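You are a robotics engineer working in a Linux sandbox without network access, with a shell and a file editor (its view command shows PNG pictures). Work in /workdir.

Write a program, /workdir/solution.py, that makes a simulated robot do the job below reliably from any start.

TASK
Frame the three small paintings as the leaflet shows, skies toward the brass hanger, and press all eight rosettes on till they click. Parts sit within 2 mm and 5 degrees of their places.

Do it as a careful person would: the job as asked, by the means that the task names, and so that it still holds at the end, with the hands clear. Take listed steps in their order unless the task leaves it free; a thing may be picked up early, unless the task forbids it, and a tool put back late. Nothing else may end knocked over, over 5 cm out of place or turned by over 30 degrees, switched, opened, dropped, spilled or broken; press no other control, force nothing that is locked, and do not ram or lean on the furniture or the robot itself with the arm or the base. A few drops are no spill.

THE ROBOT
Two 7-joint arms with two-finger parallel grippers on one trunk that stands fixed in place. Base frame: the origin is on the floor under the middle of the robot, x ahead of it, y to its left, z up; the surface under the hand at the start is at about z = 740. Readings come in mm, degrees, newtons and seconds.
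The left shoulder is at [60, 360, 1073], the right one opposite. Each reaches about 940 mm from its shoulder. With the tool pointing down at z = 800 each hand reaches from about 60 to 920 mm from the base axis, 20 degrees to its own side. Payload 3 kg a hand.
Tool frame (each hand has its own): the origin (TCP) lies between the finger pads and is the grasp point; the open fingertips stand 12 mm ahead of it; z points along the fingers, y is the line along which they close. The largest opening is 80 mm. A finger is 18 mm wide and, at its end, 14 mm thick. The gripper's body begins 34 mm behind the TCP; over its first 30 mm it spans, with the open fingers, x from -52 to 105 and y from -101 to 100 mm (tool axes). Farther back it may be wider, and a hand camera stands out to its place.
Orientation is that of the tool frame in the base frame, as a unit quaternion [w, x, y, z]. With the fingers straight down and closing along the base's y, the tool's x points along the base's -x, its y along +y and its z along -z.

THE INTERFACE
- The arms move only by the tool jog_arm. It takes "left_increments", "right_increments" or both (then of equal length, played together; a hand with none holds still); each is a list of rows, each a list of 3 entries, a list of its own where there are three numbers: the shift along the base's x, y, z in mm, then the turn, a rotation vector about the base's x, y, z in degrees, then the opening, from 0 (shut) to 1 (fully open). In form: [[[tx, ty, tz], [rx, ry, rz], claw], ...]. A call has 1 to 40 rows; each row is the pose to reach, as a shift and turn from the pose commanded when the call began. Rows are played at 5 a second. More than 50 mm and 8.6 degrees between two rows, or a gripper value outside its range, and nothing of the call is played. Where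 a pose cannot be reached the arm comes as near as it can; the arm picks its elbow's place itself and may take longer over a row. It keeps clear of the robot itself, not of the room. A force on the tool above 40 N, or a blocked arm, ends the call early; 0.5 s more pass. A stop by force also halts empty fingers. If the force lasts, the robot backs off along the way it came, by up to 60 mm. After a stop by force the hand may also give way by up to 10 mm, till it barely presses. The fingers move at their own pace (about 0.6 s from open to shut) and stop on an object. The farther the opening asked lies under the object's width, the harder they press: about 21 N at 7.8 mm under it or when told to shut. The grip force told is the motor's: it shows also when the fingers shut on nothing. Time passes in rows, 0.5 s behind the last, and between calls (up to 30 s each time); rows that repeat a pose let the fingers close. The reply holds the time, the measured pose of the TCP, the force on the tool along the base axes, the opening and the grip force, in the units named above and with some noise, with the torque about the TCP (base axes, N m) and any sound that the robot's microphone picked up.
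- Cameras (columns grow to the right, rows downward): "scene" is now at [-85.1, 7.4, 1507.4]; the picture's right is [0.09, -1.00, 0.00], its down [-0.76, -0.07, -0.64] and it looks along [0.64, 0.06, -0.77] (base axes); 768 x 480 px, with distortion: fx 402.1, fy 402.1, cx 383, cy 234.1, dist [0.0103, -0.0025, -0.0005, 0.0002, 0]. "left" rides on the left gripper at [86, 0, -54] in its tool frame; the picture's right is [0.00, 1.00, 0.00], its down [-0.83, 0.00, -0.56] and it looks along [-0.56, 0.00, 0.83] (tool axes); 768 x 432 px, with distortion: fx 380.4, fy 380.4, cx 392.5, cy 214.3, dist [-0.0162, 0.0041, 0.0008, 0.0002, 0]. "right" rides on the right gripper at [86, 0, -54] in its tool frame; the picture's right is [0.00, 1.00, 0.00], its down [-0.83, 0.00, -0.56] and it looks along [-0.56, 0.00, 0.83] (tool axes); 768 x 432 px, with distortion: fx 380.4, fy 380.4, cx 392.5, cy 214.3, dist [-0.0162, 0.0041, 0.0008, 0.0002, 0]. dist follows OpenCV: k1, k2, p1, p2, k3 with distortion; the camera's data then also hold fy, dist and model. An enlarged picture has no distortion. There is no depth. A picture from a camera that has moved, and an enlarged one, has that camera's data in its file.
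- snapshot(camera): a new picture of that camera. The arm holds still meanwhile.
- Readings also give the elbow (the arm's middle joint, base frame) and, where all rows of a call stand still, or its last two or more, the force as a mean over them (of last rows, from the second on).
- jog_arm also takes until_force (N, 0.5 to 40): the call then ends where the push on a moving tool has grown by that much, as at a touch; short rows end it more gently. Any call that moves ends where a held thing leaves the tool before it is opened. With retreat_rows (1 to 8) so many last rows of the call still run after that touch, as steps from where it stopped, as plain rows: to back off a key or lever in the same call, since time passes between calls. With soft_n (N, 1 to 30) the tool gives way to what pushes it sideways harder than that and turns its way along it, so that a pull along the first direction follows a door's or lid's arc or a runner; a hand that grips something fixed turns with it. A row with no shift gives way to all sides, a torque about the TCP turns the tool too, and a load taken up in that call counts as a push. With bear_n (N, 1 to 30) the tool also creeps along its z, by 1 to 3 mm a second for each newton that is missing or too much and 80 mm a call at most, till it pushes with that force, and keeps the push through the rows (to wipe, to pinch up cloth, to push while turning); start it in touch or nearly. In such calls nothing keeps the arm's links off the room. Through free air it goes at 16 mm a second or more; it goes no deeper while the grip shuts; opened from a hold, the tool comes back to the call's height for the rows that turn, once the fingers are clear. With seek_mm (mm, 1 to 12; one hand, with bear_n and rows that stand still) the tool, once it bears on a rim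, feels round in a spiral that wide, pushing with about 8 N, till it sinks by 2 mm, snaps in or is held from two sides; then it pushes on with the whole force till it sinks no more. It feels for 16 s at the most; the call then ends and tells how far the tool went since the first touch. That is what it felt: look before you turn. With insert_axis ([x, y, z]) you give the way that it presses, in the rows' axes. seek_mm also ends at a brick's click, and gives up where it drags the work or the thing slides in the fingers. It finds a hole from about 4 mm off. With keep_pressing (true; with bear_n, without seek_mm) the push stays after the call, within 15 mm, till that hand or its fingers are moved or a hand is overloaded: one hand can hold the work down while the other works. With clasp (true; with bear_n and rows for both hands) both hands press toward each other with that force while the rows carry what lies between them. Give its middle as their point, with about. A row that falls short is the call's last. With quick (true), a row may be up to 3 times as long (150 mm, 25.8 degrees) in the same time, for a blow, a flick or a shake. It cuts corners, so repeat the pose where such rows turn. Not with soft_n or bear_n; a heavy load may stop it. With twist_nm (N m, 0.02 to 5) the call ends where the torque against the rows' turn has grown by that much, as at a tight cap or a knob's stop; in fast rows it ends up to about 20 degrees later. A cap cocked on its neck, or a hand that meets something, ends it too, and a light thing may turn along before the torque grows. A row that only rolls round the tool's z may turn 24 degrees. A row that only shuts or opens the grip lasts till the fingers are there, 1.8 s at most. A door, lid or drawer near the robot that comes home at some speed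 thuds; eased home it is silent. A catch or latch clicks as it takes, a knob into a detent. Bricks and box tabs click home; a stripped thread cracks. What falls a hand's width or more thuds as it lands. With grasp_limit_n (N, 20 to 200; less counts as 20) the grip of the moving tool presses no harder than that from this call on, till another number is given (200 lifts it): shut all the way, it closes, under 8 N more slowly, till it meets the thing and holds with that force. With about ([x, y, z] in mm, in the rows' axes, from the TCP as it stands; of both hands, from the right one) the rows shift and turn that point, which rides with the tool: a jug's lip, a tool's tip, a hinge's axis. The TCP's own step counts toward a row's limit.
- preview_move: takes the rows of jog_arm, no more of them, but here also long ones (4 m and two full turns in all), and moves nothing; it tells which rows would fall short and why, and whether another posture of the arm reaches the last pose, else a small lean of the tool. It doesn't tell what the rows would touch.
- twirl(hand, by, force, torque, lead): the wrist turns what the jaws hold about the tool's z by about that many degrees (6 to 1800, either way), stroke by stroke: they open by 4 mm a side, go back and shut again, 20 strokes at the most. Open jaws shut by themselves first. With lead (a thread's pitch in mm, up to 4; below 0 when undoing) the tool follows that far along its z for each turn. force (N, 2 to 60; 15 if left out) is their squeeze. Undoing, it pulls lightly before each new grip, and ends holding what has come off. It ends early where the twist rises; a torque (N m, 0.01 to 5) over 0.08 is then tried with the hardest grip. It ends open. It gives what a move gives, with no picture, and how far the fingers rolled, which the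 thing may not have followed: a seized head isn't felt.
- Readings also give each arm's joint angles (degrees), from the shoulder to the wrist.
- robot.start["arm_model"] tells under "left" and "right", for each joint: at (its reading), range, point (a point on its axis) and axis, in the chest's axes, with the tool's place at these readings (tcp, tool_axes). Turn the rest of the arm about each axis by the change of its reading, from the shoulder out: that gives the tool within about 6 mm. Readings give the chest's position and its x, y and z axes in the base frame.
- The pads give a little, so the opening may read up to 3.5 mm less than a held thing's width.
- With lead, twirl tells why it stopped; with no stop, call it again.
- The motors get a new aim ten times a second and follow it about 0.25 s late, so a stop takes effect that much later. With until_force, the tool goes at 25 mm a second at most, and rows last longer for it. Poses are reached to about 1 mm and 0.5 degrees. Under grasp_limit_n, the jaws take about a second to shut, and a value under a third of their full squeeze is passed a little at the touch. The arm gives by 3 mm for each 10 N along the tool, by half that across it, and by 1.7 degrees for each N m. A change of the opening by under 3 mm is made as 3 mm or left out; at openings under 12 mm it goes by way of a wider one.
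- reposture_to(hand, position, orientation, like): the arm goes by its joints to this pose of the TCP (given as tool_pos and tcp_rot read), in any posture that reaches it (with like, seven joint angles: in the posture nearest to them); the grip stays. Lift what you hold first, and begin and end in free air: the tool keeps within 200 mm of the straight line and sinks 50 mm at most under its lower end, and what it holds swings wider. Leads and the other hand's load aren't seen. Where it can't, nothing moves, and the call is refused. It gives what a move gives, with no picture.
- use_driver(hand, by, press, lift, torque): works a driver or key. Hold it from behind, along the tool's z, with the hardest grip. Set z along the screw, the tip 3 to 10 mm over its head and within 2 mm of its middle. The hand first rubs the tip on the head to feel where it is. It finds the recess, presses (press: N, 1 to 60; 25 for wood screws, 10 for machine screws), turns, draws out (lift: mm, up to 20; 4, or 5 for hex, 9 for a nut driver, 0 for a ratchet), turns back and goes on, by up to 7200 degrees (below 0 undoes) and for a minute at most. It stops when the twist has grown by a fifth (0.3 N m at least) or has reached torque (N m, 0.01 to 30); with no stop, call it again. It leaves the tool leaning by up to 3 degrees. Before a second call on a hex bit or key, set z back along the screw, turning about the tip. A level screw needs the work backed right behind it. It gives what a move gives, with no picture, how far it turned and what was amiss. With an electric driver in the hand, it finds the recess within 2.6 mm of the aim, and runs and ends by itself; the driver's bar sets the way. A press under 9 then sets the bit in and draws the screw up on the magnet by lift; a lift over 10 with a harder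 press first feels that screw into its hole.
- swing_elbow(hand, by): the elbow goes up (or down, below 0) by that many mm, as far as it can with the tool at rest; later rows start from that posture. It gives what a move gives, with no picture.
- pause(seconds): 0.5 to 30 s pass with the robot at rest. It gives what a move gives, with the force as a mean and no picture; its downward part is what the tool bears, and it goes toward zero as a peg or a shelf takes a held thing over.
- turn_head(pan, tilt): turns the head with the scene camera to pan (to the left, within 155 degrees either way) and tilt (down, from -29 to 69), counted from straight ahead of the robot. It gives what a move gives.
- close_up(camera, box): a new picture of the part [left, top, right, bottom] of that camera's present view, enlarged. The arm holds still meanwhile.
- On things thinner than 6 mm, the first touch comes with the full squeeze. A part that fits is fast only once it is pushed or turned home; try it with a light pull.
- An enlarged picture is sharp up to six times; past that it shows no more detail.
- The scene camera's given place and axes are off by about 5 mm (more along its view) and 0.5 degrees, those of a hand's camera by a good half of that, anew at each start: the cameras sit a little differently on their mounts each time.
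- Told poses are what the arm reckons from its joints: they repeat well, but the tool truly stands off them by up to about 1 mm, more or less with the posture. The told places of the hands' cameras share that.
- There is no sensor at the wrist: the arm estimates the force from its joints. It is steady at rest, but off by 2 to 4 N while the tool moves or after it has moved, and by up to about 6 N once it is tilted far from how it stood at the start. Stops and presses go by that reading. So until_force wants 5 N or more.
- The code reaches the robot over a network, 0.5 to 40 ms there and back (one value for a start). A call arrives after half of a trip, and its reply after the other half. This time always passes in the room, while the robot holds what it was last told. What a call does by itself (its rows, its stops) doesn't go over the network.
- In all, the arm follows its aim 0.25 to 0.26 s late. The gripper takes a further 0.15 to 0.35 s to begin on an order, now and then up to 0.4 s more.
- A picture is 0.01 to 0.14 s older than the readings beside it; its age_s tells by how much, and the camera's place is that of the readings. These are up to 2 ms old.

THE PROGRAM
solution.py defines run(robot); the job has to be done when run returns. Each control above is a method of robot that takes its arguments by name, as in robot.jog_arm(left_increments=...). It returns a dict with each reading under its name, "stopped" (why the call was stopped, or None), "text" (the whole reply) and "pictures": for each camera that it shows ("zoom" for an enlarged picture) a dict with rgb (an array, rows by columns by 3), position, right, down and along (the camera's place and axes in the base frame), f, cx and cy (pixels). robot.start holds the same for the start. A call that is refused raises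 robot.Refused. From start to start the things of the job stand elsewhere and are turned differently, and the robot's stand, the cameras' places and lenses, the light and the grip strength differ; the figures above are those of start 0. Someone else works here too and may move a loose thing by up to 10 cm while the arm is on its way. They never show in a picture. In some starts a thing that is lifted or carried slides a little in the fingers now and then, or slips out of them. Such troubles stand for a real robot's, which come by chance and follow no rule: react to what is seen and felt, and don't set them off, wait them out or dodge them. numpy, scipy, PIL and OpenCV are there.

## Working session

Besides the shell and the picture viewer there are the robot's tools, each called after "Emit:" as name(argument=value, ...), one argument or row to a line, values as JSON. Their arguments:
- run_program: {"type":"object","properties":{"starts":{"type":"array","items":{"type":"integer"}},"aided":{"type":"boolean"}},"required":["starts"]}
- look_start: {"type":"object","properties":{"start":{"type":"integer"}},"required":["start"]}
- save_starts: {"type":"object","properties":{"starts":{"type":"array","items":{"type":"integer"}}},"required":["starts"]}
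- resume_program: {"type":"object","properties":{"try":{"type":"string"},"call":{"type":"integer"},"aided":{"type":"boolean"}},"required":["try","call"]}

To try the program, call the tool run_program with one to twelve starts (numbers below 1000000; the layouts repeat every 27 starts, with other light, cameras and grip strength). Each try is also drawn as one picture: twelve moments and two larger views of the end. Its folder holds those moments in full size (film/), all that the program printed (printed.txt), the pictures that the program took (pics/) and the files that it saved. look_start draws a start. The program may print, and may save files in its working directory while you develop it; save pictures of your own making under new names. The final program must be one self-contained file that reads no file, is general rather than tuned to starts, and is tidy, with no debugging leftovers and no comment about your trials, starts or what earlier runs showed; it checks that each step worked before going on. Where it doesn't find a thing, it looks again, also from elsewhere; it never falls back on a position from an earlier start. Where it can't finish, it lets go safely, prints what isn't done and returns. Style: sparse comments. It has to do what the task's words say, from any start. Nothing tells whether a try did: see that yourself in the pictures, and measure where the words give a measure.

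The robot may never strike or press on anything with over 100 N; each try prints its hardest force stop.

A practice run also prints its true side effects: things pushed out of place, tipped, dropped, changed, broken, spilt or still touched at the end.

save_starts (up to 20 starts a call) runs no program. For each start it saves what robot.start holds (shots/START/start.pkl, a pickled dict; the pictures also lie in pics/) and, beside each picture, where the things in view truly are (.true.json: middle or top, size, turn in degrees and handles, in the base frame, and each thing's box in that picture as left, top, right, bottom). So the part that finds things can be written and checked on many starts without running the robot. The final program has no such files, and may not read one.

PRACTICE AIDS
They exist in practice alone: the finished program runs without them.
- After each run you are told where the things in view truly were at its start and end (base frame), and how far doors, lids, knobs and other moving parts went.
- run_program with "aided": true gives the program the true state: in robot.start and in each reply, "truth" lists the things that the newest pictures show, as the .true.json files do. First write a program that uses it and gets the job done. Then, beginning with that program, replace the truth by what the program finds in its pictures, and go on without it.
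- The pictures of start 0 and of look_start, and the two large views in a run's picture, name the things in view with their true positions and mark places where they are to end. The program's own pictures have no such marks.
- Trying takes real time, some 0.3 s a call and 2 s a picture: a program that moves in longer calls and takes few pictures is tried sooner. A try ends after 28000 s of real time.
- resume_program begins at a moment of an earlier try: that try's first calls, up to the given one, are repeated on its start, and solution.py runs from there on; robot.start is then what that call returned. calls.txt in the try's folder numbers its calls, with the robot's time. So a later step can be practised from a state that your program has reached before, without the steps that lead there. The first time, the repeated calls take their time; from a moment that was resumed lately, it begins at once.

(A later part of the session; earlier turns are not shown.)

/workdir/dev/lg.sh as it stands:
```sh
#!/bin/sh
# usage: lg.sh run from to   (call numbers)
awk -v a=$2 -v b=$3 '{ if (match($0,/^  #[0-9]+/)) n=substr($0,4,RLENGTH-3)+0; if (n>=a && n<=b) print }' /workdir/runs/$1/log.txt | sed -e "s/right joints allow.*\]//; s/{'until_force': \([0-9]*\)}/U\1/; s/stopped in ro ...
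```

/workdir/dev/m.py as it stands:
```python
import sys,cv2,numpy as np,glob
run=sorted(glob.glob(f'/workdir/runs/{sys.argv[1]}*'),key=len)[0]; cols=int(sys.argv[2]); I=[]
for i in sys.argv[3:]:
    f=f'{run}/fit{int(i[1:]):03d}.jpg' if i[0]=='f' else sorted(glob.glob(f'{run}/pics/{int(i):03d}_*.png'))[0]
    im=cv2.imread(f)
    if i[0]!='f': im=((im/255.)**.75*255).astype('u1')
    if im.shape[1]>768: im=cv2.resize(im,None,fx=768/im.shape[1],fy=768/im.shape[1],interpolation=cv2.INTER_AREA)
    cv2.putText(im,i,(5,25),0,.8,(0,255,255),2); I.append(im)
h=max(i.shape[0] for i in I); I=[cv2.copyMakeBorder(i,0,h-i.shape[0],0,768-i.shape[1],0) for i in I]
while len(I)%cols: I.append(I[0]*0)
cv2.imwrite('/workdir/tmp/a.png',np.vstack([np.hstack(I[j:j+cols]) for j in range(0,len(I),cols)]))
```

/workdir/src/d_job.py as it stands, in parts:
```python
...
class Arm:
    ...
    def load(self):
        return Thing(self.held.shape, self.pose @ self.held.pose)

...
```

Emit:
run_program(
  starts=[12,14,15,16,17,18],
  aided=true,
)

```text
start 12: the program ran to its end; ended at 1034 s after 672 calls; force stops 2, the hardest at 40 N; side effects: none; picture: runs/023_start12/film.png
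truly, at the start (base frame, mm): small hill painting middle [671.0, -258.0, 744.0], turned 37.0 degrees; small field painting middle [464.0, -169.0, 744.0], turned -163.0 degrees; small moor painting middle [490.0, -15.0, 744.0], turned 1.0 degrees; long frame rail middle [443.0, 241.0, 749.0], turned -70.0 degrees; long frame rail middle [581.0, 395.0, 749.0], turned -109.0 degrees; short frame rail middle [891.0, 481.0, 749.0], turned 3.0 degrees; short frame rail middle [706.0, 218.0, 749.0], turned 179.0 degrees; short frame rail middle [769.0, 349.0, 749.0], turned -12.0 degrees; short frame rail middle [775.0, 423.0, 749.0], turned -5.0 degrees; brass rosette middle [495.0, -398.0, 747.0], turned 79.0 degrees; brass rosette middle [906.0, -265.0, 747.0], turned 173.0 degrees; brass rosette middle [782.0, -246.0, 747.0], turned -168.0 degrees; brass rosette middle [593.0, -343.0, 747.0], turned 111.0 degrees; brass rosette middle [826.0, -184.0, 747.0], turned 173.0 degrees; brass rosette middle [696.0, -126.0, 747.0], turned 114.0 degrees; brass rosette middle [824.0, -329.0, 747.0], turned 27.0 degrees
truly, at the end (base frame, mm): small hill painting middle [661.0, 105.0, 750.0], turned -90.0 degrees; small field painting middle [660.0, 30.0, 750.0], turned -90.0 degrees; small moor painting middle [659.0, -45.0, 750.0], turned -90.0 degrees; long frame rail middle [610.0, 30.0, 758.0], turned -90.0 degrees; long frame rail middle [710.0, 29.0, 758.0], turned -90.0 degrees; short frame rail middle [660.0, 142.0, 758.0], turned 0.0 degrees; short frame rail middle [660.0, 68.0, 758.0], turned 180.0 degrees; short frame rail middle [660.0, -7.0, 758.0], turned 0.0 degrees; short frame rail middle [659.0, -82.0, 758.0], turned 0.0 degrees; brass rosette middle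 [610.0, 68.0, 774.0], turned 70.0 degrees; brass rosette middle [610.0, -82.0, 774.0], turned 160.0 degrees; brass rosette middle [710.0, -8.0, 774.0], turned -161.0 degrees; brass rosette middle [610.0, 143.0, 774.0], turned 138.0 degrees; brass rosette middle [710.0, -83.0, 774.0], turned 160.0 degrees; brass rosette middle [710.0, 142.0, 774.0], turned 19.0 degrees; brass rosette middle [710.0, 67.0, 774.0], turned 17.0 degrees
120 the hill painting does not go in
155 the right arm did not get there: stopped in row 2 (right hand): the force on the tool passed its limit at 40 N (the readings are from after the stop); the commanded pose is now the measured one
427 the right arm did not get there: stopped in row 3 (right hand): the force on the tool passed its limit at 40 N (the readings are from after the stop); the commanded pose is now the measured one
The frame is assembled.

start 14: the program ran to its end; ended at 1038 s after 646 calls; force stops 0; side effects: none; picture: runs/023_start14/film.png
truly, at the start (base frame, mm): small hill painting middle [360.0, -91.0, 744.0], turned 176.0 degrees; small field painting middle [666.0, -88.0, 744.0], turned 100.0 degrees; small moor painting middle [522.0, -85.0, 744.0], turned -105.0 degrees; long frame rail middle [460.0, 257.0, 749.0], turned -86.0 degrees; long frame rail middle [590.0, 485.0, 749.0], turned -82.0 degrees; short frame rail middle [728.0, 329.0, 749.0], turned -5.0 degrees; short frame rail middle [766.0, 396.0, 749.0], turned -3.0 degrees; short frame rail middle [772.0, 601.0, 749.0], turned 15.0 degrees; short frame rail middle [875.0, 480.0, 749.0], turned 1.0 degrees; brass rosette middle [548.0, 64.0, 747.0], turned 97.0 degrees; brass rosette middle [645.0, -342.0, 747.0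], turned 152.0 degrees; brass rosette middle [702.0, -165.0, 747.0], turned -175.0 degrees; brass rosette middle [605.0, -168.0, 747.0], turned -156.0 degrees; brass rosette middle [774.0, -362.0, 747.0], turned -11.0 degrees; brass rosette middle [651.0, -217.0, 747.0], turned 64.0 degrees; brass rosette middle [700.0, -302.0, 747.0], turned 87.0 degrees
truly, at the end (base frame, mm): small hill painting middle [660.0, 204.0, 750.0], turned -90.0 degrees; small field painting middle [661.0, 129.0, 750.0], turned -90.0 degrees; small moor painting middle [660.0, 54.0, 750.0], turned -90.0 degrees; long frame rail middle [710.0, 129.0, 758.0], turned -90.0 degrees; long frame rail middle [610.0, 129.0, 758.0], turned -90.0 degrees; short frame rail middle [660.0, 92.0, 758.0], turned 0.0 degrees; short frame rail middle [660.0, 17.0, 758.0], turned 0.0 degrees; short frame rail middle [660.0, 167.0, 758.0], turned 0.0 degrees; short frame rail middle [660.0, 242.0, 758.0], turned 0.0 degrees; brass rosette middle [710.0, 242.0, 774.0], turned 95.0 degrees; brass rosette middle [710.0, 92.0, 774.0], turned -159.0 degrees; brass rosette middle [610.0, 167.0, 774.0], turned 179.0 degrees; brass rosette middle [710.0, 167.0, 774.0], turned -163.0 degrees; brass rosette middle [610.0, 92.0, 774.0], turned -1.0 degrees; brass rosette middle [710.0, 17.0, 774.0], turned 52.0 degrees; brass rosette middle [610.0, 242.0, 774.0], turned 159.0 degrees
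77 the left arm did not get there: stopped in row 9 (left hand): the held thing left the tool; the commanded pose is now the measured one
121 the moor painting slipped out of the fingers
407 the rosette slipped out of the fingers
The frame is assembled.

start 15: the program ran to its end; ended at 1035 s after 639 calls; force stops 0; side effects: none; picture: runs/023_start15/film.png
truly, at the start (base frame, mm): small hill painting middle [593.0, -186.0, 744.0], turned 133.0 degrees; small field painting middle [700.0, -444.0, 744.0], turned 43.0 degrees; small moor painting middle [870.0, -235.0, 744.0], turned -132.0 degrees; long frame rail middle [432.0, 337.0, 749.0], turned 77.0 degrees; long frame rail middle [600.0, 385.0, 749.0], turned -86.0 degrees; short frame rail middle [544.0, -1.0, 749.0], turned -84.0 degrees; short frame rail middle [802.0, 198.0, 749.0], turned -82.0 degrees; short frame rail middle [827.0, 340.0, 749.0], turned 8.0 degrees; short frame rail middle [852.0, 533.0, 749.0], turned 68.0 degrees; brass rosette middle [719.0, -256.0, 747.0], turned -176.0 degrees; brass rosette middle [720.0, -132.0, 747.0], turned 84.0 degrees; brass rosette middle [645.0, -102.0, 747.0], turned -30.0 degrees; brass rosette middle [747.0, -197.0, 747.0], turned 80.0 degrees; brass rosette middle [821.0, 47.0, 747.0], turned -7.0 degrees; brass rosette middle [649.0, -278.0, 747.0], turned -162.0 degrees; brass rosette middle [459.0, -184.0, 747.0], turned 118.0 degrees
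truly, at the end (base frame, mm): small hill painting middle [660.0, 156.0, 750.0], turned -90.0 degrees; small field painting middle [660.0, 81.0, 750.0], turned -90.0 degrees; small moor painting middle [660.0, 5.0, 750.0], turned -90.0 degrees; long frame rail middle [710.0, 80.0, 758.0], turned 90.0 degrees; long frame rail middle [610.0, 80.0, 758.0], turned -90.0 degrees; short frame rail middle [660.0, -32.0, 758.0], turned 0.0 degrees; short frame rail middle [659.0, 193.0, 758.0], turned 0.0 degrees; short frame rail middle [659.0, 43.0, 758.0], turned 0.0 degrees; short frame rail middle [659.0, 118.0, 758.0], turned -180.0 degrees; brass rosette middle [610.0, 43.0, 774.0], turned 179.0 degrees; brass rosette middle [710.0, -32.0, 774.0], turned 90.0 degrees; brass rosette middle [710.0, 193.0, 774.0], turned -19.0 degrees; brass rosette middle [710.0, 43.0, 774.0], turned 52.0 degrees; brass rosette middle [710.0, 118.0, 774.0], turned 20.0 degrees; brass rosette middle [610.0, 118.0, 774.0], turned -141.0 degrees; brass rosette middle [610.0, -32.0, 774.0], turned 125.0 degrees
132 the right arm did not get there: stopped in row 4 (right hand): the held thing left the tool; the commanded pose is now the measured one
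The frame is assembled.

start 16: the program ran to its end; ended at 829 s after 550 calls; force stops 0; side effects: none; picture: runs/023_start16/film.png
truly, at the start (base frame, mm): small hill painting middle [475.0, 60.0, 744.0], turned 39.0 degrees; small field painting middle [755.0, -141.0, 744.0], turned -116.0 degrees; small moor painting middle [505.0, -158.0, 744.0], turned -35.0 degrees; long frame rail middle [477.0, 296.0, 749.0], turned 122.0 degrees; long frame rail middle [613.0, 385.0, 749.0], turned -89.0 degrees; short frame rail middle [746.0, 276.0, 749.0], turned -5.0 degrees; short frame rail middle [788.0, 347.0, 749.0], turned 175.0 degrees; short frame rail middle [816.0, 425.0, 749.0], turned 3.0 degrees; short frame rail middle [698.0, 554.0, 749.0], turned -100.0 degrees; brass rosette middle [861.0, -376.0, 747.0], turned 38.0 degrees; brass rosette middle [615.0, -316.0, 747.0], turned -20.0 degrees; brass rosette middle [395.0, -129.0, 747.0], turned -110.0 degrees; brass rosette middle [545.0, -412.0, 747.0], turned 154.0 degrees; brass rosette middle [819.0, -47.0, 747.0], turned -19.0 degrees; brass rosette middle [848.0, -252.0, 747.0], turned -124.0 degrees; brass rosette middle [580.0, -109.0, 747.0], turned 175.0 degrees
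truly, at the end (base frame, mm): small hill painting middle [660.0, 155.0, 750.0], turned -90.0 degrees; small field painting middle [661.0, 80.0, 750.0], turned -90.0 degrees; small moor painting middle [660.0, 5.0, 750.0], turned -90.0 degrees; long frame rail middle [710.0, 80.0, 758.0], turned 90.0 degrees; long frame rail middle [610.0, 80.0, 758.0], turned -90.0 degrees; short frame rail middle [660.0, 43.0, 758.0], turned 0.0 degrees; short frame rail middle [660.0, -32.0, 758.0], turned 180.0 degrees; short frame rail middle [660.0, 193.0, 758.0], turned 0.0 degrees; short frame rail middle [660.0, 118.0, 758.0], turned 0.0 degrees; brass rosette middle [610.0, -32.0, 774.0], turned 17.0 degrees; brass rosette middle [610.0, 43.0, 774.0], turned -4.0 degrees; brass rosette middle [610.0, 193.0, 774.0], turned -53.0 degrees; brass rosette middle [610.0, 118.0, 774.0], turned 178.0 degrees; brass rosette middle [710.0, 117.0, 774.0], turned -40.0 degrees; brass rosette middle [710.0, 42.0, 774.0], turned -126.0 degrees; brass rosette middle [710.0, 192.0, 774.0], turned 162.0 degrees
The frame is assembled.

start 17: the program ran to its end; ended at 916 s after 598 calls; force stops 0; side effects: none; picture: runs/023_start17/film.png
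truly, at the start (base frame, mm): small hill painting middle [501.0, -44.0, 744.0], turned -31.0 degrees; small field painting middle [570.0, -432.0, 744.0], turned 100.0 degrees; small moor painting middle [466.0, -229.0, 744.0], turned -65.0 degrees; long frame rail middle [591.0, 417.0, 749.0], turned 95.0 degrees; long frame rail middle [482.0, 274.0, 749.0], turned -79.0 degrees; short frame rail middle [792.0, 238.0, 749.0], turned 6.0 degrees; short frame rail middle [797.0, 327.0, 749.0], turned 172.0 degrees; short frame rail middle [784.0, 489.0, 749.0], turned 160.0 degrees; short frame rail middle [724.0, 399.0, 749.0], turned -5.0 degrees; brass rosette middle [559.0, 43.0, 747.0], turned -108.0 degrees; brass rosette middle [664.0, -189.0, 747.0], turned -102.0 degrees; brass rosette middle [698.0, -266.0, 747.0], turned 158.0 degrees; brass rosette middle [575.0, -245.0, 747.0], turned -110.0 degrees; brass rosette middle [684.0, -341.0, 747.0], turned 160.0 degrees; brass rosette middle [691.0, -142.0, 747.0], turned -120.0 degrees; brass rosette middle [892.0, -308.0, 747.0], turned 42.0 degrees
truly, at the end (base frame, mm): small hill painting middle [660.0, 105.0, 750.0], turned -90.0 degrees; small field painting middle [660.0, 29.0, 750.0], turned -90.0 degrees; small moor painting middle [660.0, -46.0, 750.0], turned -90.0 degrees; long frame rail middle [709.0, 30.0, 758.0], turned 90.0 degrees; long frame rail middle [609.0, 30.0, 758.0], turned -90.0 degrees; short frame rail middle [660.0, -8.0, 758.0], turned 0.0 degrees; short frame rail middle [659.0, 67.0, 758.0], turned 180.0 degrees; short frame rail middle [659.0, 142.0, 758.0], turned -180.0 degrees; short frame rail middle [660.0, -83.0, 758.0], turned 0.0 degrees; brass rosette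 middle [709.0, 142.0, 774.0], turned 130.0 degrees; brass rosette middle [610.0, -83.0, 774.0], turned -128.0 degrees; brass rosette middle [610.0, -8.0, 774.0], turned 160.0 degrees; brass rosette middle [710.0, -83.0, 774.0], turned -93.0 degrees; brass rosette middle [610.0, 67.0, 774.0], turned 179.0 degrees; brass rosette middle [609.0, 142.0, 774.0], turned 162.0 degrees; brass rosette middle [892.0, -308.0, 747.0], turned 42.0 degrees
562 the rosette does not lie as it seemed to
574 the rosette cannot be gripped
576 the rosette cannot be gripped
578 the rosette cannot be gripped
580 the rosette cannot be gripped
582 the rosette cannot be gripped
584 the rosette cannot be gripped
586 the rosette cannot be gripped
588 the rosette cannot be gripped
590 the rosette cannot be gripped
592 the rosette cannot be gripped
594 the rosette cannot be gripped
596 the rosette cannot be gripped
598 the rosette cannot be gripped
Not done: 1 x rosette not fitted

start 18: the program ran to its end; ended at 941 s after 642 calls; force stops 0; side effects: none; picture: runs/023_start18/film.png
truly, at the start (base frame, mm): small hill painting middle [747.0, -395.0, 744.0], turned -71.0 degrees; small field painting middle [583.0, -385.0, 744.0], turned 122.0 degrees; small moor painting middle [463.0, -28.0, 744.0], turned -76.0 degrees; long frame rail middle [534.0, 449.0, 749.0], turned 99.0 degrees; long frame rail middle [762.0, 589.0, 749.0], turned 172.0 degrees; short frame rail middle [683.0, 250.0, 749.0], turned 6.0 degrees; short frame rail middle [727.0, 335.0, 749.0], turned 8.0 degrees; short frame rail middle [748.0, 404.0, 749.0], turned -3.0 degrees; short frame rail middle [715.0, 517.0, 749.0], turned -1.0 degrees; brass rosette middle [663.0, -281.0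, 747.0], turned 177.0 degrees; brass rosette middle [445.0, -107.0, 747.0], turned -71.0 degrees; brass rosette middle [752.0, -278.0, 747.0], turned -17.0 degrees; brass rosette middle [618.0, -268.0, 747.0], turned -75.0 degrees; brass rosette middle [682.0, -156.0, 747.0], turned 59.0 degrees; brass rosette middle [764.0, -228.0, 747.0], turned -18.0 degrees; brass rosette middle [561.0, -184.0, 747.0], turned 93.0 degrees
truly, at the end (base frame, mm): small hill painting middle [659.0, 154.0, 750.0], turned -90.0 degrees; small field painting middle [660.0, 79.0, 750.0], turned -90.0 degrees; small moor painting middle [660.0, 4.0, 750.0], turned -90.0 degrees; long frame rail middle [609.0, 79.0, 758.0], turned 90.0 degrees; long frame rail middle [709.0, 79.0, 758.0], turned 90.0 degrees; short frame rail middle [659.0, 192.0, 758.0], turned 0.0 degrees; short frame rail middle [659.0, 117.0, 758.0], turned 0.0 degrees; short frame rail middle [659.0, 42.0, 758.0], turned 0.0 degrees; short frame rail middle [659.0, -33.0, 758.0], turned 0.0 degrees; brass rosette middle [709.0, 42.0, 774.0], turned -162.0 degrees; brass rosette middle [609.0, 192.0, 774.0], turned -54.0 degrees; brass rosette middle [610.0, -33.0, 774.0], turned -20.0 degrees; brass rosette middle [709.0, 117.0, 774.0], turned -52.0 degrees; brass rosette middle [609.0, 117.0, 774.0], turned 72.0 degrees; brass rosette middle [609.0, 42.0, 774.0], turned -1.0 degrees; brass rosette middle [710.0, -33.0, 774.0], turned 90.0 degrees
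The frame is assembled.
```

```bash
cd /workdir; sh dev/lg.sh 023_start17 552 576 240
```

```text
 #552 jog_ r n3 [-0.1 -0.1 -1.3] -> [610.3, -82.6, 782.2] w 23.2 F [0.4, 0.9, 0.5] t 850.8 
 #553 jog_ r n3 [ 0. 0. 45.] -> [609.7, -82.4, 827.1] w 23.2 F [1.0, 0.8, 1.1] t 851.9 
 #554 jog_ r n3 [0. 0. 0.] -> [609.7, -82.4, 827.1] w 0.0 F [0.9, 0.9, 1.1] t 853.5 
 #555 jog_ r n3 [ 0. 0. 32.9] -> [609.6, -82.7, 860.0] w 0.0 F [-0.2, 1.1, 1.0] t 854.6 
 #556 jog_ r n26 [-216.33 -472.75 116.67] -> [393.2, -554.7, 976.8] w 80.0 F [-0.7, 1.4, 1.3] t 861.0 
 #557 jog_ r n6 [-43.2 -95.3 23.2] -> [350.5, -650.2, 999.6] w 80.0 F [-0.2, 1.4, 1.4] t 862.7 
survey 1 loose of 1, 0 examined (5.3s)
choose SET_ASIDE rosette at [ 888. -307. 746.7 0. ] tip 0 foot 0.0 -> [530. 25.] cost 9.5 right tool [ 890.02 -308.47 760.18 54. ] open 29 grip [ 0. 20.18 25. ] (0.4s)
 #560 jog_ r n26 [ 450.12 273.96 -151.71] -> [800.7, -376.8, 847.8] w 80.0 F [0.3, 1.5, 1.1] t 869.1 
 #561 jog_ r n5 [ 71.93 44.4 -24.18] -> [872.1, -331.9, 823.4] w 80.0 F [1.5, 1.1, 0.1] t 870.7 
 fit190 inspect rosette q 0.56 d [ 3.19 -0.69 0.12 0. -0.02 -10.46] at [ 891.19 -307.69 740.12 -10.46] truth [892.0, -308.0, 747.0] yaw 42.0 tilt 0 z [740.0, 753.0]
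SETBACK the rosette does not lie as it seemed to
 #563 jog_ r n3 [ 0. 0. 36.6] -> [872.4, -331.8, 860.6] w 80.0 F [0.9, 3.2, 1.6] t 872.0 
 #564 jog_ r n26 [-450.34 -274.31 120.17] -> [422.1, -606.1, 980.7] w 80.0 F [-0.2, 2.4, 0.2] t 877.7 
 #565 jog_ r n5 [-72.1 -43.9 19.3] -> [349.3, -650.3, 1000.6] w 80.0 F [0.6, 1.4, -0.2] t 879.3 
 #568 jog_ r n26 [ 430.84 293.8 -126.64] -> [781.0, -355.9, 873.5] w 80.0 F [-0.8, 0.8, 1.2] t 885.2 
 #569 jog_ r n5 [ 68.08 46.41 -19.8 ] -> [848.6, -310.0, 853.7] w 80.0 F [-0.5, 1.2, 0.3] t 886.8 
 fit191 likeliest #570 q 0.80 rosette at [ 889.31 -308.47 749.47 -12.08] tip 2 foot 3.3 2.5s
 fit192 likeliest #571 q 0.92 rosette at [ 891.7 -308.08 746.91 -11.71] tip 0 foot 0.3 1.4s
examine rosette guess [ 888. -307. 746.7 0. ] -> rosette at [ 891.77 -308.11 746.7 -11.71] tip 0 foot 0.0 truth [892.0, -308.0, 747.0] yaw 42.0 tilt 0 z [740.0, 753.0] (10.5s)
 #572 jog_ r n2 [0. 0. 6.3] -> [849.1, -310.0, 859.9] w 80.0 F [0.6, 1.3, -0.1] t 891.8 
 #573 jog_ r n26 [-430.26 -293.1 120.78] -> [418.5, -602.7, 980.0] w 80.0 F [0.3, 1.6, 1.1] t 897.5 
 #574 jog_ r n5 [-68.5 -47.3 20. ] -> [349.8, -650.1, 1000.6] w 80.0 F [-0.4, 1.5, 1.6] t 899.1 
survey 1 loose of 1, 1 examined (21.0s)
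SETBACK the rosette cannot be gripped
survey 1 loose of 1, 1 examined (2.0s)
SETBACK the rosette cannot be gripped
survey 1 loose of 1, 1 examined (1.9s)
SETBACK the rosette cannot be gripped
survey 1 loose of 1, 1 examined (1.9s)
SETBACK the rosette cannot be gripped
survey 1 loose of 1, 1 examined (2.0s)
SETBACK the rosette cannot be gripped
survey 1 loose of 1, 1 examined (2.4s)
SETBACK the rosette cannot be gripped
survey 1 loose of 1, 1 examined (2.0s)
SETBACK the rosette cannot be gripped
survey 1 loose of 1, 1 examined (2.1s)
SETBACK the rosette cannot be gripped
survey 1 loose of 1, 1 examined (2.1s)
SETBACK the rosette cannot be gripped
survey 1 loose of 1, 1 examined (2.1s)
SETBACK the rosette cannot be gripped
survey 1 loose of 1, 1 examined (2.2s)
SETBACK the rosette cannot be gripped
survey 1 loose of 1, 1 examined (2.0s)
SETBACK the rosette cannot be gripped
survey 1 loose of 1, 1 examined (2.3s)
SETBACK the rosette cannot be gripped
END 890s calls 598
```

```bash
cd /workdir; sh dev/lg.sh 023_start12 68 125 200 | grep -v "fit[0-9]* measure_board" | head -90
```

```text
 #68 jog_ r n2 [-0.29 0.39 0.4 ] U8 -> [678.5, -266.1, 775.9] w 73.8 F [0.4, 0.5, 1.2] t 124.8 
 fit39 approach hill painting q 0.93 d [ 0.86 -0.06 -0.54 -0.08 0.04 -0.18] at [ 671.81 -257.12 739.46 126.94] truth [671.0, -258.0, 744.0] yaw 37.0 tilt 0 z [740.0, 749.0]
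approach FIT hill painting at [ 672.27 -257.84 744.5 127.12] tip 0 foot 0.0 -> [ 0. 75.] cost 0.5 right tool [ 678.2 -265.59 756.2 127.12] open 74 grip [-10. 16.2 0. ] (6.9s)
 #70 jog_ r n6 [ -0.11 0.23 -20. ] U7 -> [678.6, -265.0, 756.0] w 73.8 F [-1.1, 2.2, 1.2] t 126.6 
 #71 jog_ r n3 [ 0.4 0.59 -0.2 ] -> [678.8, -265.3, 756.1] w 57.0 F [0.4, 0.9, 0.8] t 128.3 
 #72 jog_ r n3 [ 0. 0. 12.] -> [679.1, -265.0, 768.1] w 57.0 F [-0.7, 1.4, -0.3] t 129.4 
 fit40 measure_load hill painting q 0.96 d [ 0.39 0.08 0.03 -0.65 0.1 -0.26] at [ 672.74 -256.7 751.96 126.92] 
measure_load tool in part [-10.41 -0.21 16.16 0.65 -0.1 0.26] tip 0 (0.1s)
 #74 jog_ r n24 [-29.03 370.2 31.32] -> [649.1, 105.8, 800.0] w 57.0 F [-0.9, -0.1, 0.0] t 134.8 
 #75 jog_ r n2 [ 0.97 -0.6 -28.84] U8 -> [650.3, 104.6, 771.3] w 57.0 F [1.9, 0.4, 0.0] t 136.7 
 fit41 measure_load hill painting q 0.91 d [ 2.7 -1.36 0.48 -0.91 -1.86 -0.9 ] at [663.64 103.11 756.02 -0.95] 
measure_load tool in part [-12.79 0.98 15.78 1.56 1.76 1.15] tip 0 (0.1s)
sight [ 2.17 -1.8 10.43 -1.15 -2.15 -1.12] xy 3.64 top 12.20 (1.3s)
 #77 jog_ r n2 [-1.39 0.64 -0.78] U8 -> [649.6, 104.8, 770.1] w 57.0 F [0.3, -0.8, 1.4] t 137.8 
 fit43 measure_load hill painting q 0.87 d [-0.42 -0.33 1.2 -1.11 -1.33 -0.71] at [662.05 103.23 755.8 -0.84] 
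measure_load tool in part [-12.16 1.13 14.6 2.67 3.09 1.86] tip 0 (0.1s)
sight [ 0.7 -1.49 9.98 -1.13 -1.26 -1.04] xy 2.40 top 11.24 (0.9s)
 #79 jog_ r n2 [ 0.51 -0.05 -0.96] U8 -> [649.5, 105.2, 768.9] w 57.0 F [-1.5, 0.2, 0.1] t 138.9 
 fit45 measure_load hill painting q 0.87 d [ 0.16 0.24 0.17 -0.16 -0.36 -0.21] at [661.87 104.14 754.58 -0.46] 
measure_load tool in part [-12.26 0.86 14.43 2.83 3.46 2.06] tip 0 (0.1s)
sight [ 0.34 -0.9 8.96 -0.51 -0.43 -0.66] xy 1.44 top 9.46 (0.9s)
 #81 jog_ r n2 [ 0.07 0.05 -0.38] U8 -> [649.7, 105.2, 768.8] w 57.0 F [0.9, 0.7, 2.7] t 139.9 
 fit47 measure_load hill painting q 0.85 d [-0.18 -0.11 0.16 0.02 0.15 0.09] at [661.77 104.15 754.51 0.1 ] 
measure_load tool in part [-12.1 0.97 14.27 2.81 3.3 1.98] tip 0 (0.2s)
sight [ 0.25 -0.89 8.84 -0.46 0.15 -0.13] xy 1.02 top 9.15 (1.1s)
 #83 jog_ r n2 [ 0.15 0.11 -3.1 ] U8 -> [650.3, 105.8, 766.5] w 57.0 F [-1.1, 0.5, 2.8] t 141.0 
 #84 jog_ r n3 [ 0. 0. -6.] U9 -> [650.2, 106.1, 764.9] w 57.0 F [0.5, -0.3, 2.7] t 142.1 TOUCH
 fit49 measure_load hill painting q 0.88 d [-0.13 -0.08 -0.34 1.11 -1.14 0.29] at [662.35 105.07 750.61 0.17] 
measure_load tool in part [-11.78 1.24 14.58 1.73 4.45 1.63] tip 0 (0.2s)
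sight [ 0.52 0.11 4.68 0.62 -1.37 0.01] xy 0.55 top 5.74 (1.1s)
 #86 jog_ r n2 [0.35 0.16 2.84] -> [650.4, 105.9, 767.8] w 57.0 F [1.0, -1.4, 0.2] t 143.2 
 #87 jog_ r n2 [ 0.15 0.36 -0.06] U9 -> [651.3, 107.4, 767.8] w 57.0 F [-0.5, 1.0, 1.9] t 144.1 
 #88 jog_ r n13 [ 0. 0. -6.] U14 -> [651.2, 106.2, 764.2] w 57.0 F [-3.6, -3.2, 6.8] t 147.2 
 #89 jog_ r n3 [ 0. 0. -2.24] U9 -> [651.2, 106.3, 763.9] w 57.0 F [-4.7, -4.0, 9.7] t 148.3 
 fit51 measure_load hill painting q 0.85 d [-0.03 0.05 -0.2 -0.14 -0.62 -0.05] at [663.1 104.82 749.36 -0.63] 
measure_load tool in part [-11.65 1.16 14.78 1.87 5.06 1.67] tip 0 (0.1s)
sight [ 1.12 -0.59 3.72 -0.82 -0.95 -0.88] xy 1.90 top 4.66 (0.9s)
 #91 jog_ r n2 [ 0.9 -0.17 7.06] -> [651.5, 106.2, 765.1] w 57.0 F [-2.4, 0.8, 1.2] t 149.3 
 #92 jog_ r n2 [0. 0. 2.84] -> [652.0, 106.4, 769.5] w 57.0 F [-0.2, 0.8, 1.3] t 150.2 
 #93 jog_ r n3 [-1.66 0.13 3.82] -> [650.4, 106.2, 773.1] w 57.0 F [-0.2, 0.5, 0.5] t 151.4 
 #94 jog_ r n2 [-0.06 0.33 -3.32] U8 -> [650.3, 106.9, 769.7] w 57.0 F [-0.3, -0.4, 0.3] t 152.3 
 fit53 measure_load hill painting q 0.85 d [ 0.23 0.25 -0.38 0.28 0.32 0.18] at [662.09 106.02 754.44 0.36] 
measure_load tool in part [-11.93 0.96 15.15 1.59 4.75 1.48] tip 0 (0.1s)
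sight [-0.06 0.44 8.74 -0.06 0.56 0.09] xy 0.50 top 9.07 (1.4s)
 #96 jog_ r n2 [-0.12 -0.06 -2.93] U8 -> [650.6, 106.3, 766.4] w 57.0 F [0.1, 0.4, 0.9] t 153.3 
 #97 jog_ r n3 [ 0. 0. -6.] U9 -> [650.7, 107.2, 764.4] w 57.0 F [-2.1, -1.1, 6.3] t 154.5 
 #98 jog_ r n3 [ 0. 0. -1.] U9 -> [650.6, 107.3, 764.3] w 57.0 F [-2.1, -1.8, 7.6] t 155.6 
 fit55 measure_load hill painting q 0.87 d [-0.03 0.11 0.47 -0.1 -2.31 -0.31] at [662.76 106.32 750.17 -0.18] 
measure_load tool in part [-11.51 0.84 14.67 1.71 7.06 1.76] tip 0 (0.1s)
sight [ 0.64 0.74 4.52 -0.5 -2.51 -0.38] xy 1.29 top 6.15 (1.1s)
 #100 jog_ r n3 [1.01 0.71 8.11] -> [651.2, 107.1, 767.2] w 57.0 F [0.5, 0.5, 1.1] t 156.8 
 #101 jog_ r n2 [0.04 0.08 0.76] U9 -> [650.9, 107.6, 768.6] w 57.0 F [-0.3, 0.7, -0.4] t 157.7 
 #102 jog_ r n14 [-1.27 -1.75 -6.5 ] U14 -> [650.4, 107.6, 764.7] w 57.0 F [4.3, 2.4, 5.8] t 161.1 
 #103 jog_ r n4 [ 1.27 1.75 -2.15] U9 -> [650.7, 108.1, 764.4] w 57.0 F [0.2, 0.6, 0.4] t 162.4 TOUCH
 fit57 measure_load hill painting q 0.96 d [-0.12 0.08 -0.9 1.73 0.28 0.98] at [662.3 107.57 748.95 0.85] 
measure_load tool in part [-11.43 1.07 15.55 0.04 6.79 0.68] tip 0 (0.1s)
sight [ 0.23 2.46 3.41 1.32 -0.53 0.59] xy 2.85 top 4.37 (0.9s)
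 #105 jog_ r n2 [0.14 0.36 2.55] -> [650.5, 108.2, 766.9] w 57.0 F [-1.0, 0.7, -0.2] t 163.4 
 #106 jog_ r n2 [0. 0. 3.13] -> [650.6, 108.3, 770.0] w 57.0 F [0.4, 0.3, 0.6] t 164.4 
 #107 jog_ r n3 [ 0.05 -2.15 4.3 ] -> [650.7, 106.3, 774.3] w 57.0 F [-1.3, 1.1, 0.3] t 165.5 
 #108 jog_ r n2 [-0.05 -0.15 -3.75] U8 -> [650.7, 105.9, 770.7] w 57.0 F [-0.9, 0.4, 1.3] t 166.4 
 fit59 measure_load hill painting q 0.90 d [ 0.08 -0.07 0.4 -0.39 -0.71 -0.23] at [662.28 104.69 755.71 0.01] 
measure_load tool in part [-11.39 1.08 15.15 0.41 7.51 0.93] tip 0 (0.1s)
sight [ 0.37 -0.2 10. -0.6 -0.7 -0.29] xy 0.62 top 10.69 (0.9s)
 #110 jog_ r n2 [-0.13 -0.25 -3.7 ] U8 -> [651.2, 105.6, 767.1] w 57.0 F [0.3, 0.2, 1.4] t 167.5 
 #111 jog_ r n3 [ 0. 0. -6.] U9 -> [651.3, 105.7, 763.8] w 57.0 F [-0.8, 0.0, 4.3] t 168.6 
 #112 jog_ r n3 [ 0. 0. -1.] U9 -> [651.3, 105.7, 763.7] w 57.0 F [-1.9, -0.7, 6.5] t 169.7 
 fit61 measure_load hill painting q 0.88 d [ 0.42 0.28 -0.11 -0.08 -0.29 -0.11] at [663.14 104.77 748.51 -0.22] 
measure_load tool in part [-11.76 0.78 15.27 0.48 7.8 1.05] tip 0 (0.1s)
sight [ 1.05 -0.3 2.85 -0.44 -0.25 -0.52] xy 1.44 top 3.21 (1.3s)
 #114 jog_ r n2 [ 0.85 -0.31 5.77] -> [651.8, 104.7, 765.7] w 57.0 F [0.5, 0.0, 0.9] t 170.8 
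 #115 jog_ r n2 [-0.43 0.89 -0.08] U9 -> [651.6, 106.4, 765.7] w 57.0 F [0.9, 0.0, 1.5] t 171.7 
 #116 jog_ r n8 [-1.27 1.75 -3.5 ] U14 -> [651.2, 106.6, 763.8] w 57.0 F [1.4, -3.6, 5.4] t 173.8 
 #117 jog_ r n3 [ 1.27 -1.75 -2.21] U9 -> [651.3, 106.6, 763.7] w 57.0 F [-2.3, -1.8, 9.3] t 174.9 
 fit63 measure_load hill painting q 0.90 d [-0.17 -0.51 0.22 -0.06 -0.05 -0.06] at [662.97 105.05 748.75 -0.74] 
measure_load tool in part [-11.58 1.28 15.05 0.54 7.85 1.11] tip 0 (0.2s)
sight [ 1.06 -0.33 3. -0.55 -0.3 -1.1 ] xy 1.87 top 3.44 (1.0s)
 #119 jog_ r n2 [0.01 0.87 5.81] -> [651.3, 106.9, 765.4] w 57.0 F [-0.4, -1.9, 0.5] t 176.0 
 #120 jog_ r n2 [0. 0. 4.06] -> [651.4, 107.3, 770.1] w 57.0 F [-0.5, 0.3, 0.6] t 176.9 
SETBACK the hill painting does not go in
 #121 paus r n1 0 -> [651.4, 107.2, 770.1] w 57.0 F [-0.6, 0.3, 0.7] t 178.4 
 #122 jog_ r n12 [-155.49 -89.49 -3.05] -> [496.3, 17.2, 766.9] w 57.0 F [1.2, 0.7, 1.0] t 181.5 
 #123 jog_ r n2 [ -0.39 0.51 -12.85] U6 -> [496.8, 18.4, 756.0] w 57.0 F [0.3, -0.8, 4.8] t 182.7 
 #124 jog_ r n3 [0.89 0.69 1.95] -> [496.8, 18.3, 755.9] w 62.0 F [0.6, 1.5, -0.4] t 183.8 
 #125 jog_ r n3 [ 0. 0. 45.] -> [496.2, 18.2, 801.2] w 62.0 F [2.1, -0.6, 0.4] t 185.0 
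```

```bash
cd /workdir; cat > dev/tr.py <<'E'
import pickle,sys
f=open('runs/%s/truth.pkl'%sys.argv[1],'rb'); name=sys.argv[2]; a,b=int(sys.argv[3]),int(sys.argv[4]); last=None
try:
    while True:
        n,t=pickle.load(f)
        if a<=n<=b:
            s=[(x['centre'],x['yaw'],x['tilt'],x['foot_top_z']) for x in t if name in x['name'] and (len(sys.argv)<6 or x['centre'][2]>748)]
            if s!=last: print(n,s)
            last=s
except EOFError: pass
E
python3 dev/tr.py 023_start12 hill 70 120; grep prepare runs/023_start17/log.txt runs/023_start12/log.txt; python3 dev/m.py 023_start12 2 f40 f41 f47 f48 f49 f63
```

```text
70 [([671.0, -258.0, 744.0], 37.0, 0, [740.0, 749.0])]
71 [([672.0, -257.0, 745.0], 37.0, 0, [740.0, 749.0])]
72 [([672.0, -257.0, 757.0], 37.0, 0, [752.0, 761.0])]
74 [([660.0, 105.0, 789.0], -90.0, 0, [784.0, 794.0])]
75 [([661.0, 104.0, 760.0], -90.0, 0, [755.0, 764.0])]
77 [([660.0, 105.0, 758.0], -89.0, 3, [751.0, 765.0])]
79 [([660.0, 105.0, 757.0], -89.0, 4, [749.0, 765.0])]
81 [([660.0, 105.0, 757.0], -88.0, 4, [749.0, 765.0])]
83 [([660.0, 106.0, 755.0], -88.0, 4, [747.0, 762.0])]
84 [([660.0, 106.0, 753.0], -89.0, 3, [747.0, 760.0])]
86 [([660.0, 106.0, 756.0], -89.0, 3, [748.0, 763.0])]
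87 [([661.0, 107.0, 756.0], -89.0, 3, [749.0, 763.0])]
88 [([661.0, 106.0, 752.0], -89.0, 3, [746.0, 759.0])]
89 [([661.0, 106.0, 752.0], -89.0, 2, [746.0, 759.0])]
91 [([661.0, 106.0, 753.0], -90.0, 3, [746.0, 761.0])]
92 [([662.0, 106.0, 757.0], -90.0, 3, [750.0, 765.0])]
93 [([660.0, 106.0, 761.0], -89.0, 3, [754.0, 769.0])]
94 [([660.0, 107.0, 758.0], -89.0, 4, [750.0, 765.0])]
96 [([660.0, 106.0, 755.0], -89.0, 3, [748.0, 762.0])]
97 [([661.0, 107.0, 753.0], -89.0, 2, [747.0, 759.0])]
100 [([660.0, 107.0, 756.0], -89.0, 4, [748.0, 763.0])]
101 [([660.0, 107.0, 757.0], -89.0, 4, [749.0, 764.0])]
102 [([660.0, 107.0, 753.0], -89.0, 3, [747.0, 760.0])]
103 [([660.0, 108.0, 753.0], -89.0, 2, [747.0, 759.0])]
105 [([660.0, 108.0, 756.0], -89.0, 2, [749.0, 762.0])]
106 [([660.0, 108.0, 759.0], -89.0, 2, [752.0, 765.0])]
107 [([660.0, 106.0, 763.0], -89.0, 2, [757.0, 769.0])]
108 [([660.0, 105.0, 759.0], -89.0, 2, [753.0, 765.0])]
110 [([661.0, 105.0, 756.0], -89.0, 3, [749.0, 762.0])]
111 [([661.0, 105.0, 752.0], -90.0, 2, [746.0, 759.0])]
114 [([661.0, 104.0, 754.0], -89.0, 3, [747.0, 761.0])]
115 [([661.0, 106.0, 754.0], -90.0, 3, [747.0, 761.0])]
116 [([661.0, 106.0, 752.0], -90.0, 2, [746.0, 759.0])]
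119 [([661.0, 106.0, 754.0], -90.0, 3, [747.0, 761.0])]
120 [([661.0, 107.0, 759.0], -90.0, 3, [752.0, 765.0])]
runs/023_start17/log.txt:prepare (array([660.06,  29.07, 740.  ,   0.  ,   0.  ,   0.17]), array([164.64, -93.55,   0.  ,   0.  ,   0.  ,   1.54]), ['hill painting', 'field painting', 'moor painting'], [array([ 0.77,  1.15, -4.06,  0.28, -0.12, -0.11]), array([ 0.67, -1.4 ,  6.26,  0.14, -0.07, -0.08])]) (45.1s)
runs/023_start12/log.txt:prepare (array([661.44,  30.54, 740.  ,   0.  ,   0.  ,   0.21]), array([189.8 ,  50.84,   0.  ,   0.  ,   0.  ,  -4.16]), ['hill painting', 'field painting', 'moor painting'], [array([ 2.62,  0.65, -4.15, -0.08,  0.41,  0.16]), array([ 0.77,  0.88,  0.63,  0.15, -0.05, -0.08])]) (44.2s)
```

View /workdir/tmp/a.png

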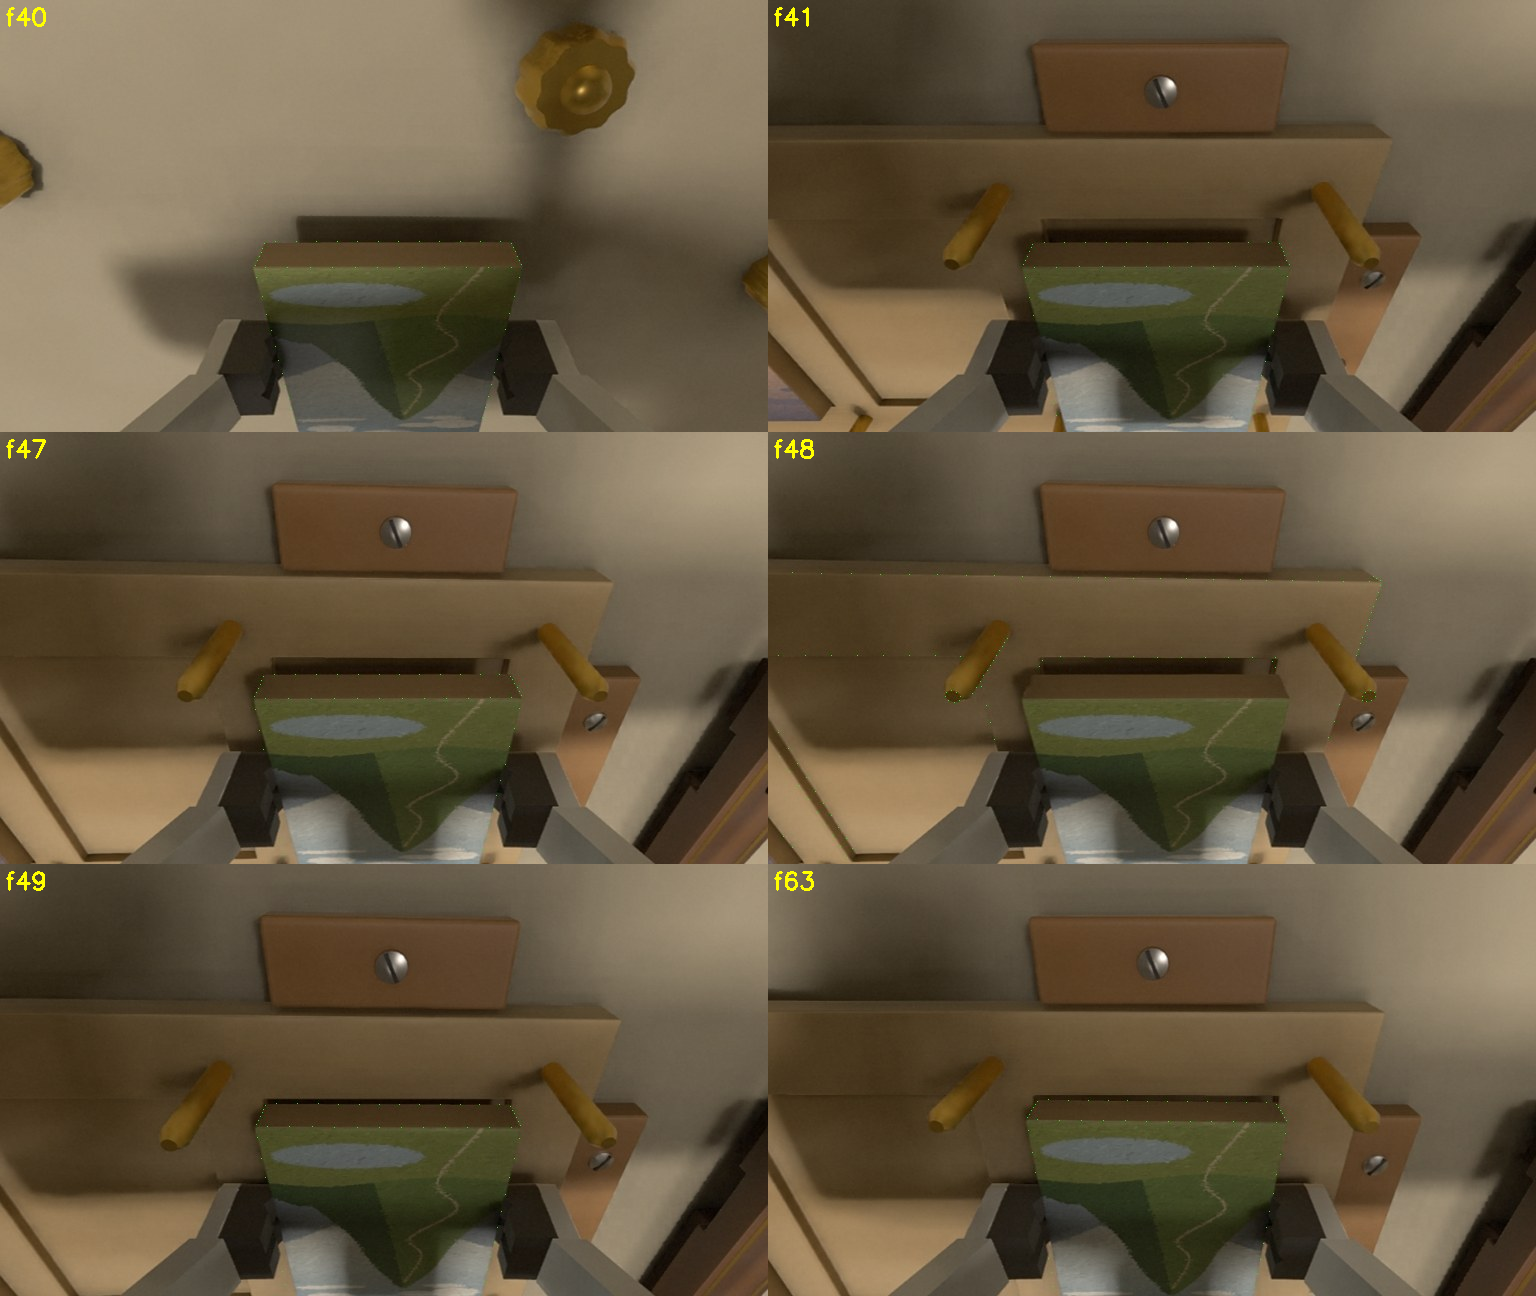

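```bash
cd /workdir; sh dev/lg.sh 023_start12 149 160 210 | grep -v "fit[0-9]* measure_board"; echo; sh dev/lg.sh 023_start12 420 432 210 | grep -v "fit[0-9]* measure_board"
```

```text
 #149 jog_ r n2 [-1.05 0.8 -0.29] U8 -> [651.1, 107.0, 770.8] w 57.0 F [1.1, 0.6, 0.8] t 240.8 
 fit73 measure_load hill painting q 0.93 d [-0.1 0.09 -0.32 -0.21 0.34 -0.15] at [662.76 106.58 754.16 0.28] 
measure_load tool in part [-11.66 0.43 16.64 0.39 0.68 -0.17] tip 0 (0.1s)
sight [ 0.82 0.27 8.31 -0.27 0.02 0.01] xy 0.87 top 8.46 (0.9s)
 #151 jog_ r n2 [ 0.04 -0.14 -2.83] U8 -> [650.8, 106.7, 767.9] w 57.0 F [0.5, -0.8, 2.4] t 241.9 
 #152 jog_ r n3 [ 0. 0. -6.] U9 -> [651.4, 107.1, 762.9] w 57.0 F [-1.6, 0.5, 2.2] t 243.0 
 #153 jog_ r n2 [ 0. 0. -1.] U9 -> [651.4, 107.1, 762.9] w 57.0 F [-0.8, 1.4, 2.4] t 243.9 
 fit75 measure_load hill painting q 0.86 d [-0.04 0.12 -0.09 0.12 0.38 0.06] at [663.01 106.79 746.11 0.34] 
measure_load tool in part [-11.69 0.34 16.73 0.28 0.31 -0.23] tip 0 (0.1s)
sight [ 0.9 0.47 0.22 -0.27 0.4 0.03] xy 1.03 top 0.57 (0.9s)
 #155 jog_ r n3 [1.12 0.44 1.41] -> [651.1, 107.4, 762.9] w 62.0 F [-0.2, 1.1, 1.1] t 244.9 stopped in row 2 (right hand): the force on the tool passed its limit at 40 N (the readings are from after the stop); 
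SETBACK the right arm did not get there: stopped in row 2 (right hand): the force on the tool passed its limit at 40 N (the readings are from after the stop); the commanded pose is now the measured one
 #156 jog_ r n5 [ 0. 0. 97.1] -> [650.7, 106.6, 860.0] w 62.0 F [-0.2, 0.6, -0.3] t 246.5 
 #157 jog_ r n26 [-197.83 -497.76 92.11] -> [453.7, -390.9, 952.2] w 80.0 F [0.6, 0.5, -0.4] t 252.7 
 #158 jog_ r n14 [-103.7 -259.1 47.8] -> [349.1, -649.5, 1000.2] w 80.0 F [0.4, 1.3, 1.8] t 256.0 
survey 15 loose of 15, 1 examined (9.2s)
choose FIT field painting at [ 465.95 -169.04 744.5 -72.82] tip 0 foot 0.0 -> [0. 0.] cost 0.2 left tool [ 465.95 -169.04 756.2 -72.82] open 74 grip [ 0. 16.2 0. ] (0.6s)

 #421 jog_ r n22 [ 241.8 306.6 -174.5] -> [591.2, -343.2, 825.4] w 79.5 F [-0.1, -1.1, 1.4] t 666.1 
 fit164 inspect rosette q 0.91 d [ 2.49 0.77 -0.08 -0.03 -0.01 -14.43] at [ 594.49 -342.24 739.92 -14.43] truth [593.0, -343.0, 747.0] yaw 111.0 tilt 0 z [740.0, 753.0]
 #423 jog_ r n5 [ 3.24 0.96 -50.4 ] -> [594.9, -342.3, 774.4] w 36.2 F [-1.8, 0.1, 2.2] t 668.6 
 #424 jog_ r n2 [-0.46 0.06 0.6 ] U8 -> [594.5, -342.1, 775.3] w 36.2 F [-1.0, -0.4, 0.7] t 669.5 
 fit165 approach rosette q 0.87 d [ 0.23 0.23 -0.15 -0.04 0.02 0.19] at [ 594.71 -342.07 739.85 -14.23] truth [593.0, -343.0, 747.0] yaw 111.0 tilt 0 z [740.0, 753.0]
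approach FIT rosette at [ 594.44 -342.24 746.7 -14.43] tip 0 foot 0.0 -> [-50. 37.5] cost 0.0 right tool [ 594.56 -342.08 755. 3.57] open 36 grip [ 0. 15. 0.] (6.4s)
 #426 jog_ r n7 [ 0.13 0.16 -20. ] U7 -> [593.9, -342.0, 755.8] w 36.2 F [1.2, -0.1, 3.5] t 671.6 
 #427 jog_ r n3 [-0.66 0.08 0.8 ] -> [593.8, -342.0, 756.2] w 18.0 F [0.6, 1.1, 3.0] t 672.6 stopped in row 3 (right hand): the force on the tool passed its limit at 40 N (the readings are from after the stop);
SETBACK the right arm did not get there: stopped in row 3 (right hand): the force on the tool passed its limit at 40 N (the readings are from after the stop); the commanded pose is now the measured one
 #428 jog_ r n3 [0. 0. 0.] -> [593.8, -342.0, 756.1] w 23.0 F [0.8, 1.0, 1.9] t 673.9 
 #429 jog_ r n5 [ 0. 0. 103.9] -> [594.2, -341.9, 860.5] w 23.0 F [1.0, 1.6, -0.7] t 675.5 
 #430 jog_ r n21 [-244.2 -308.1 139.5] -> [349.7, -650.1, 999.3] w 80.0 F [0.8, 0.0, 1.6] t 680.8 
```

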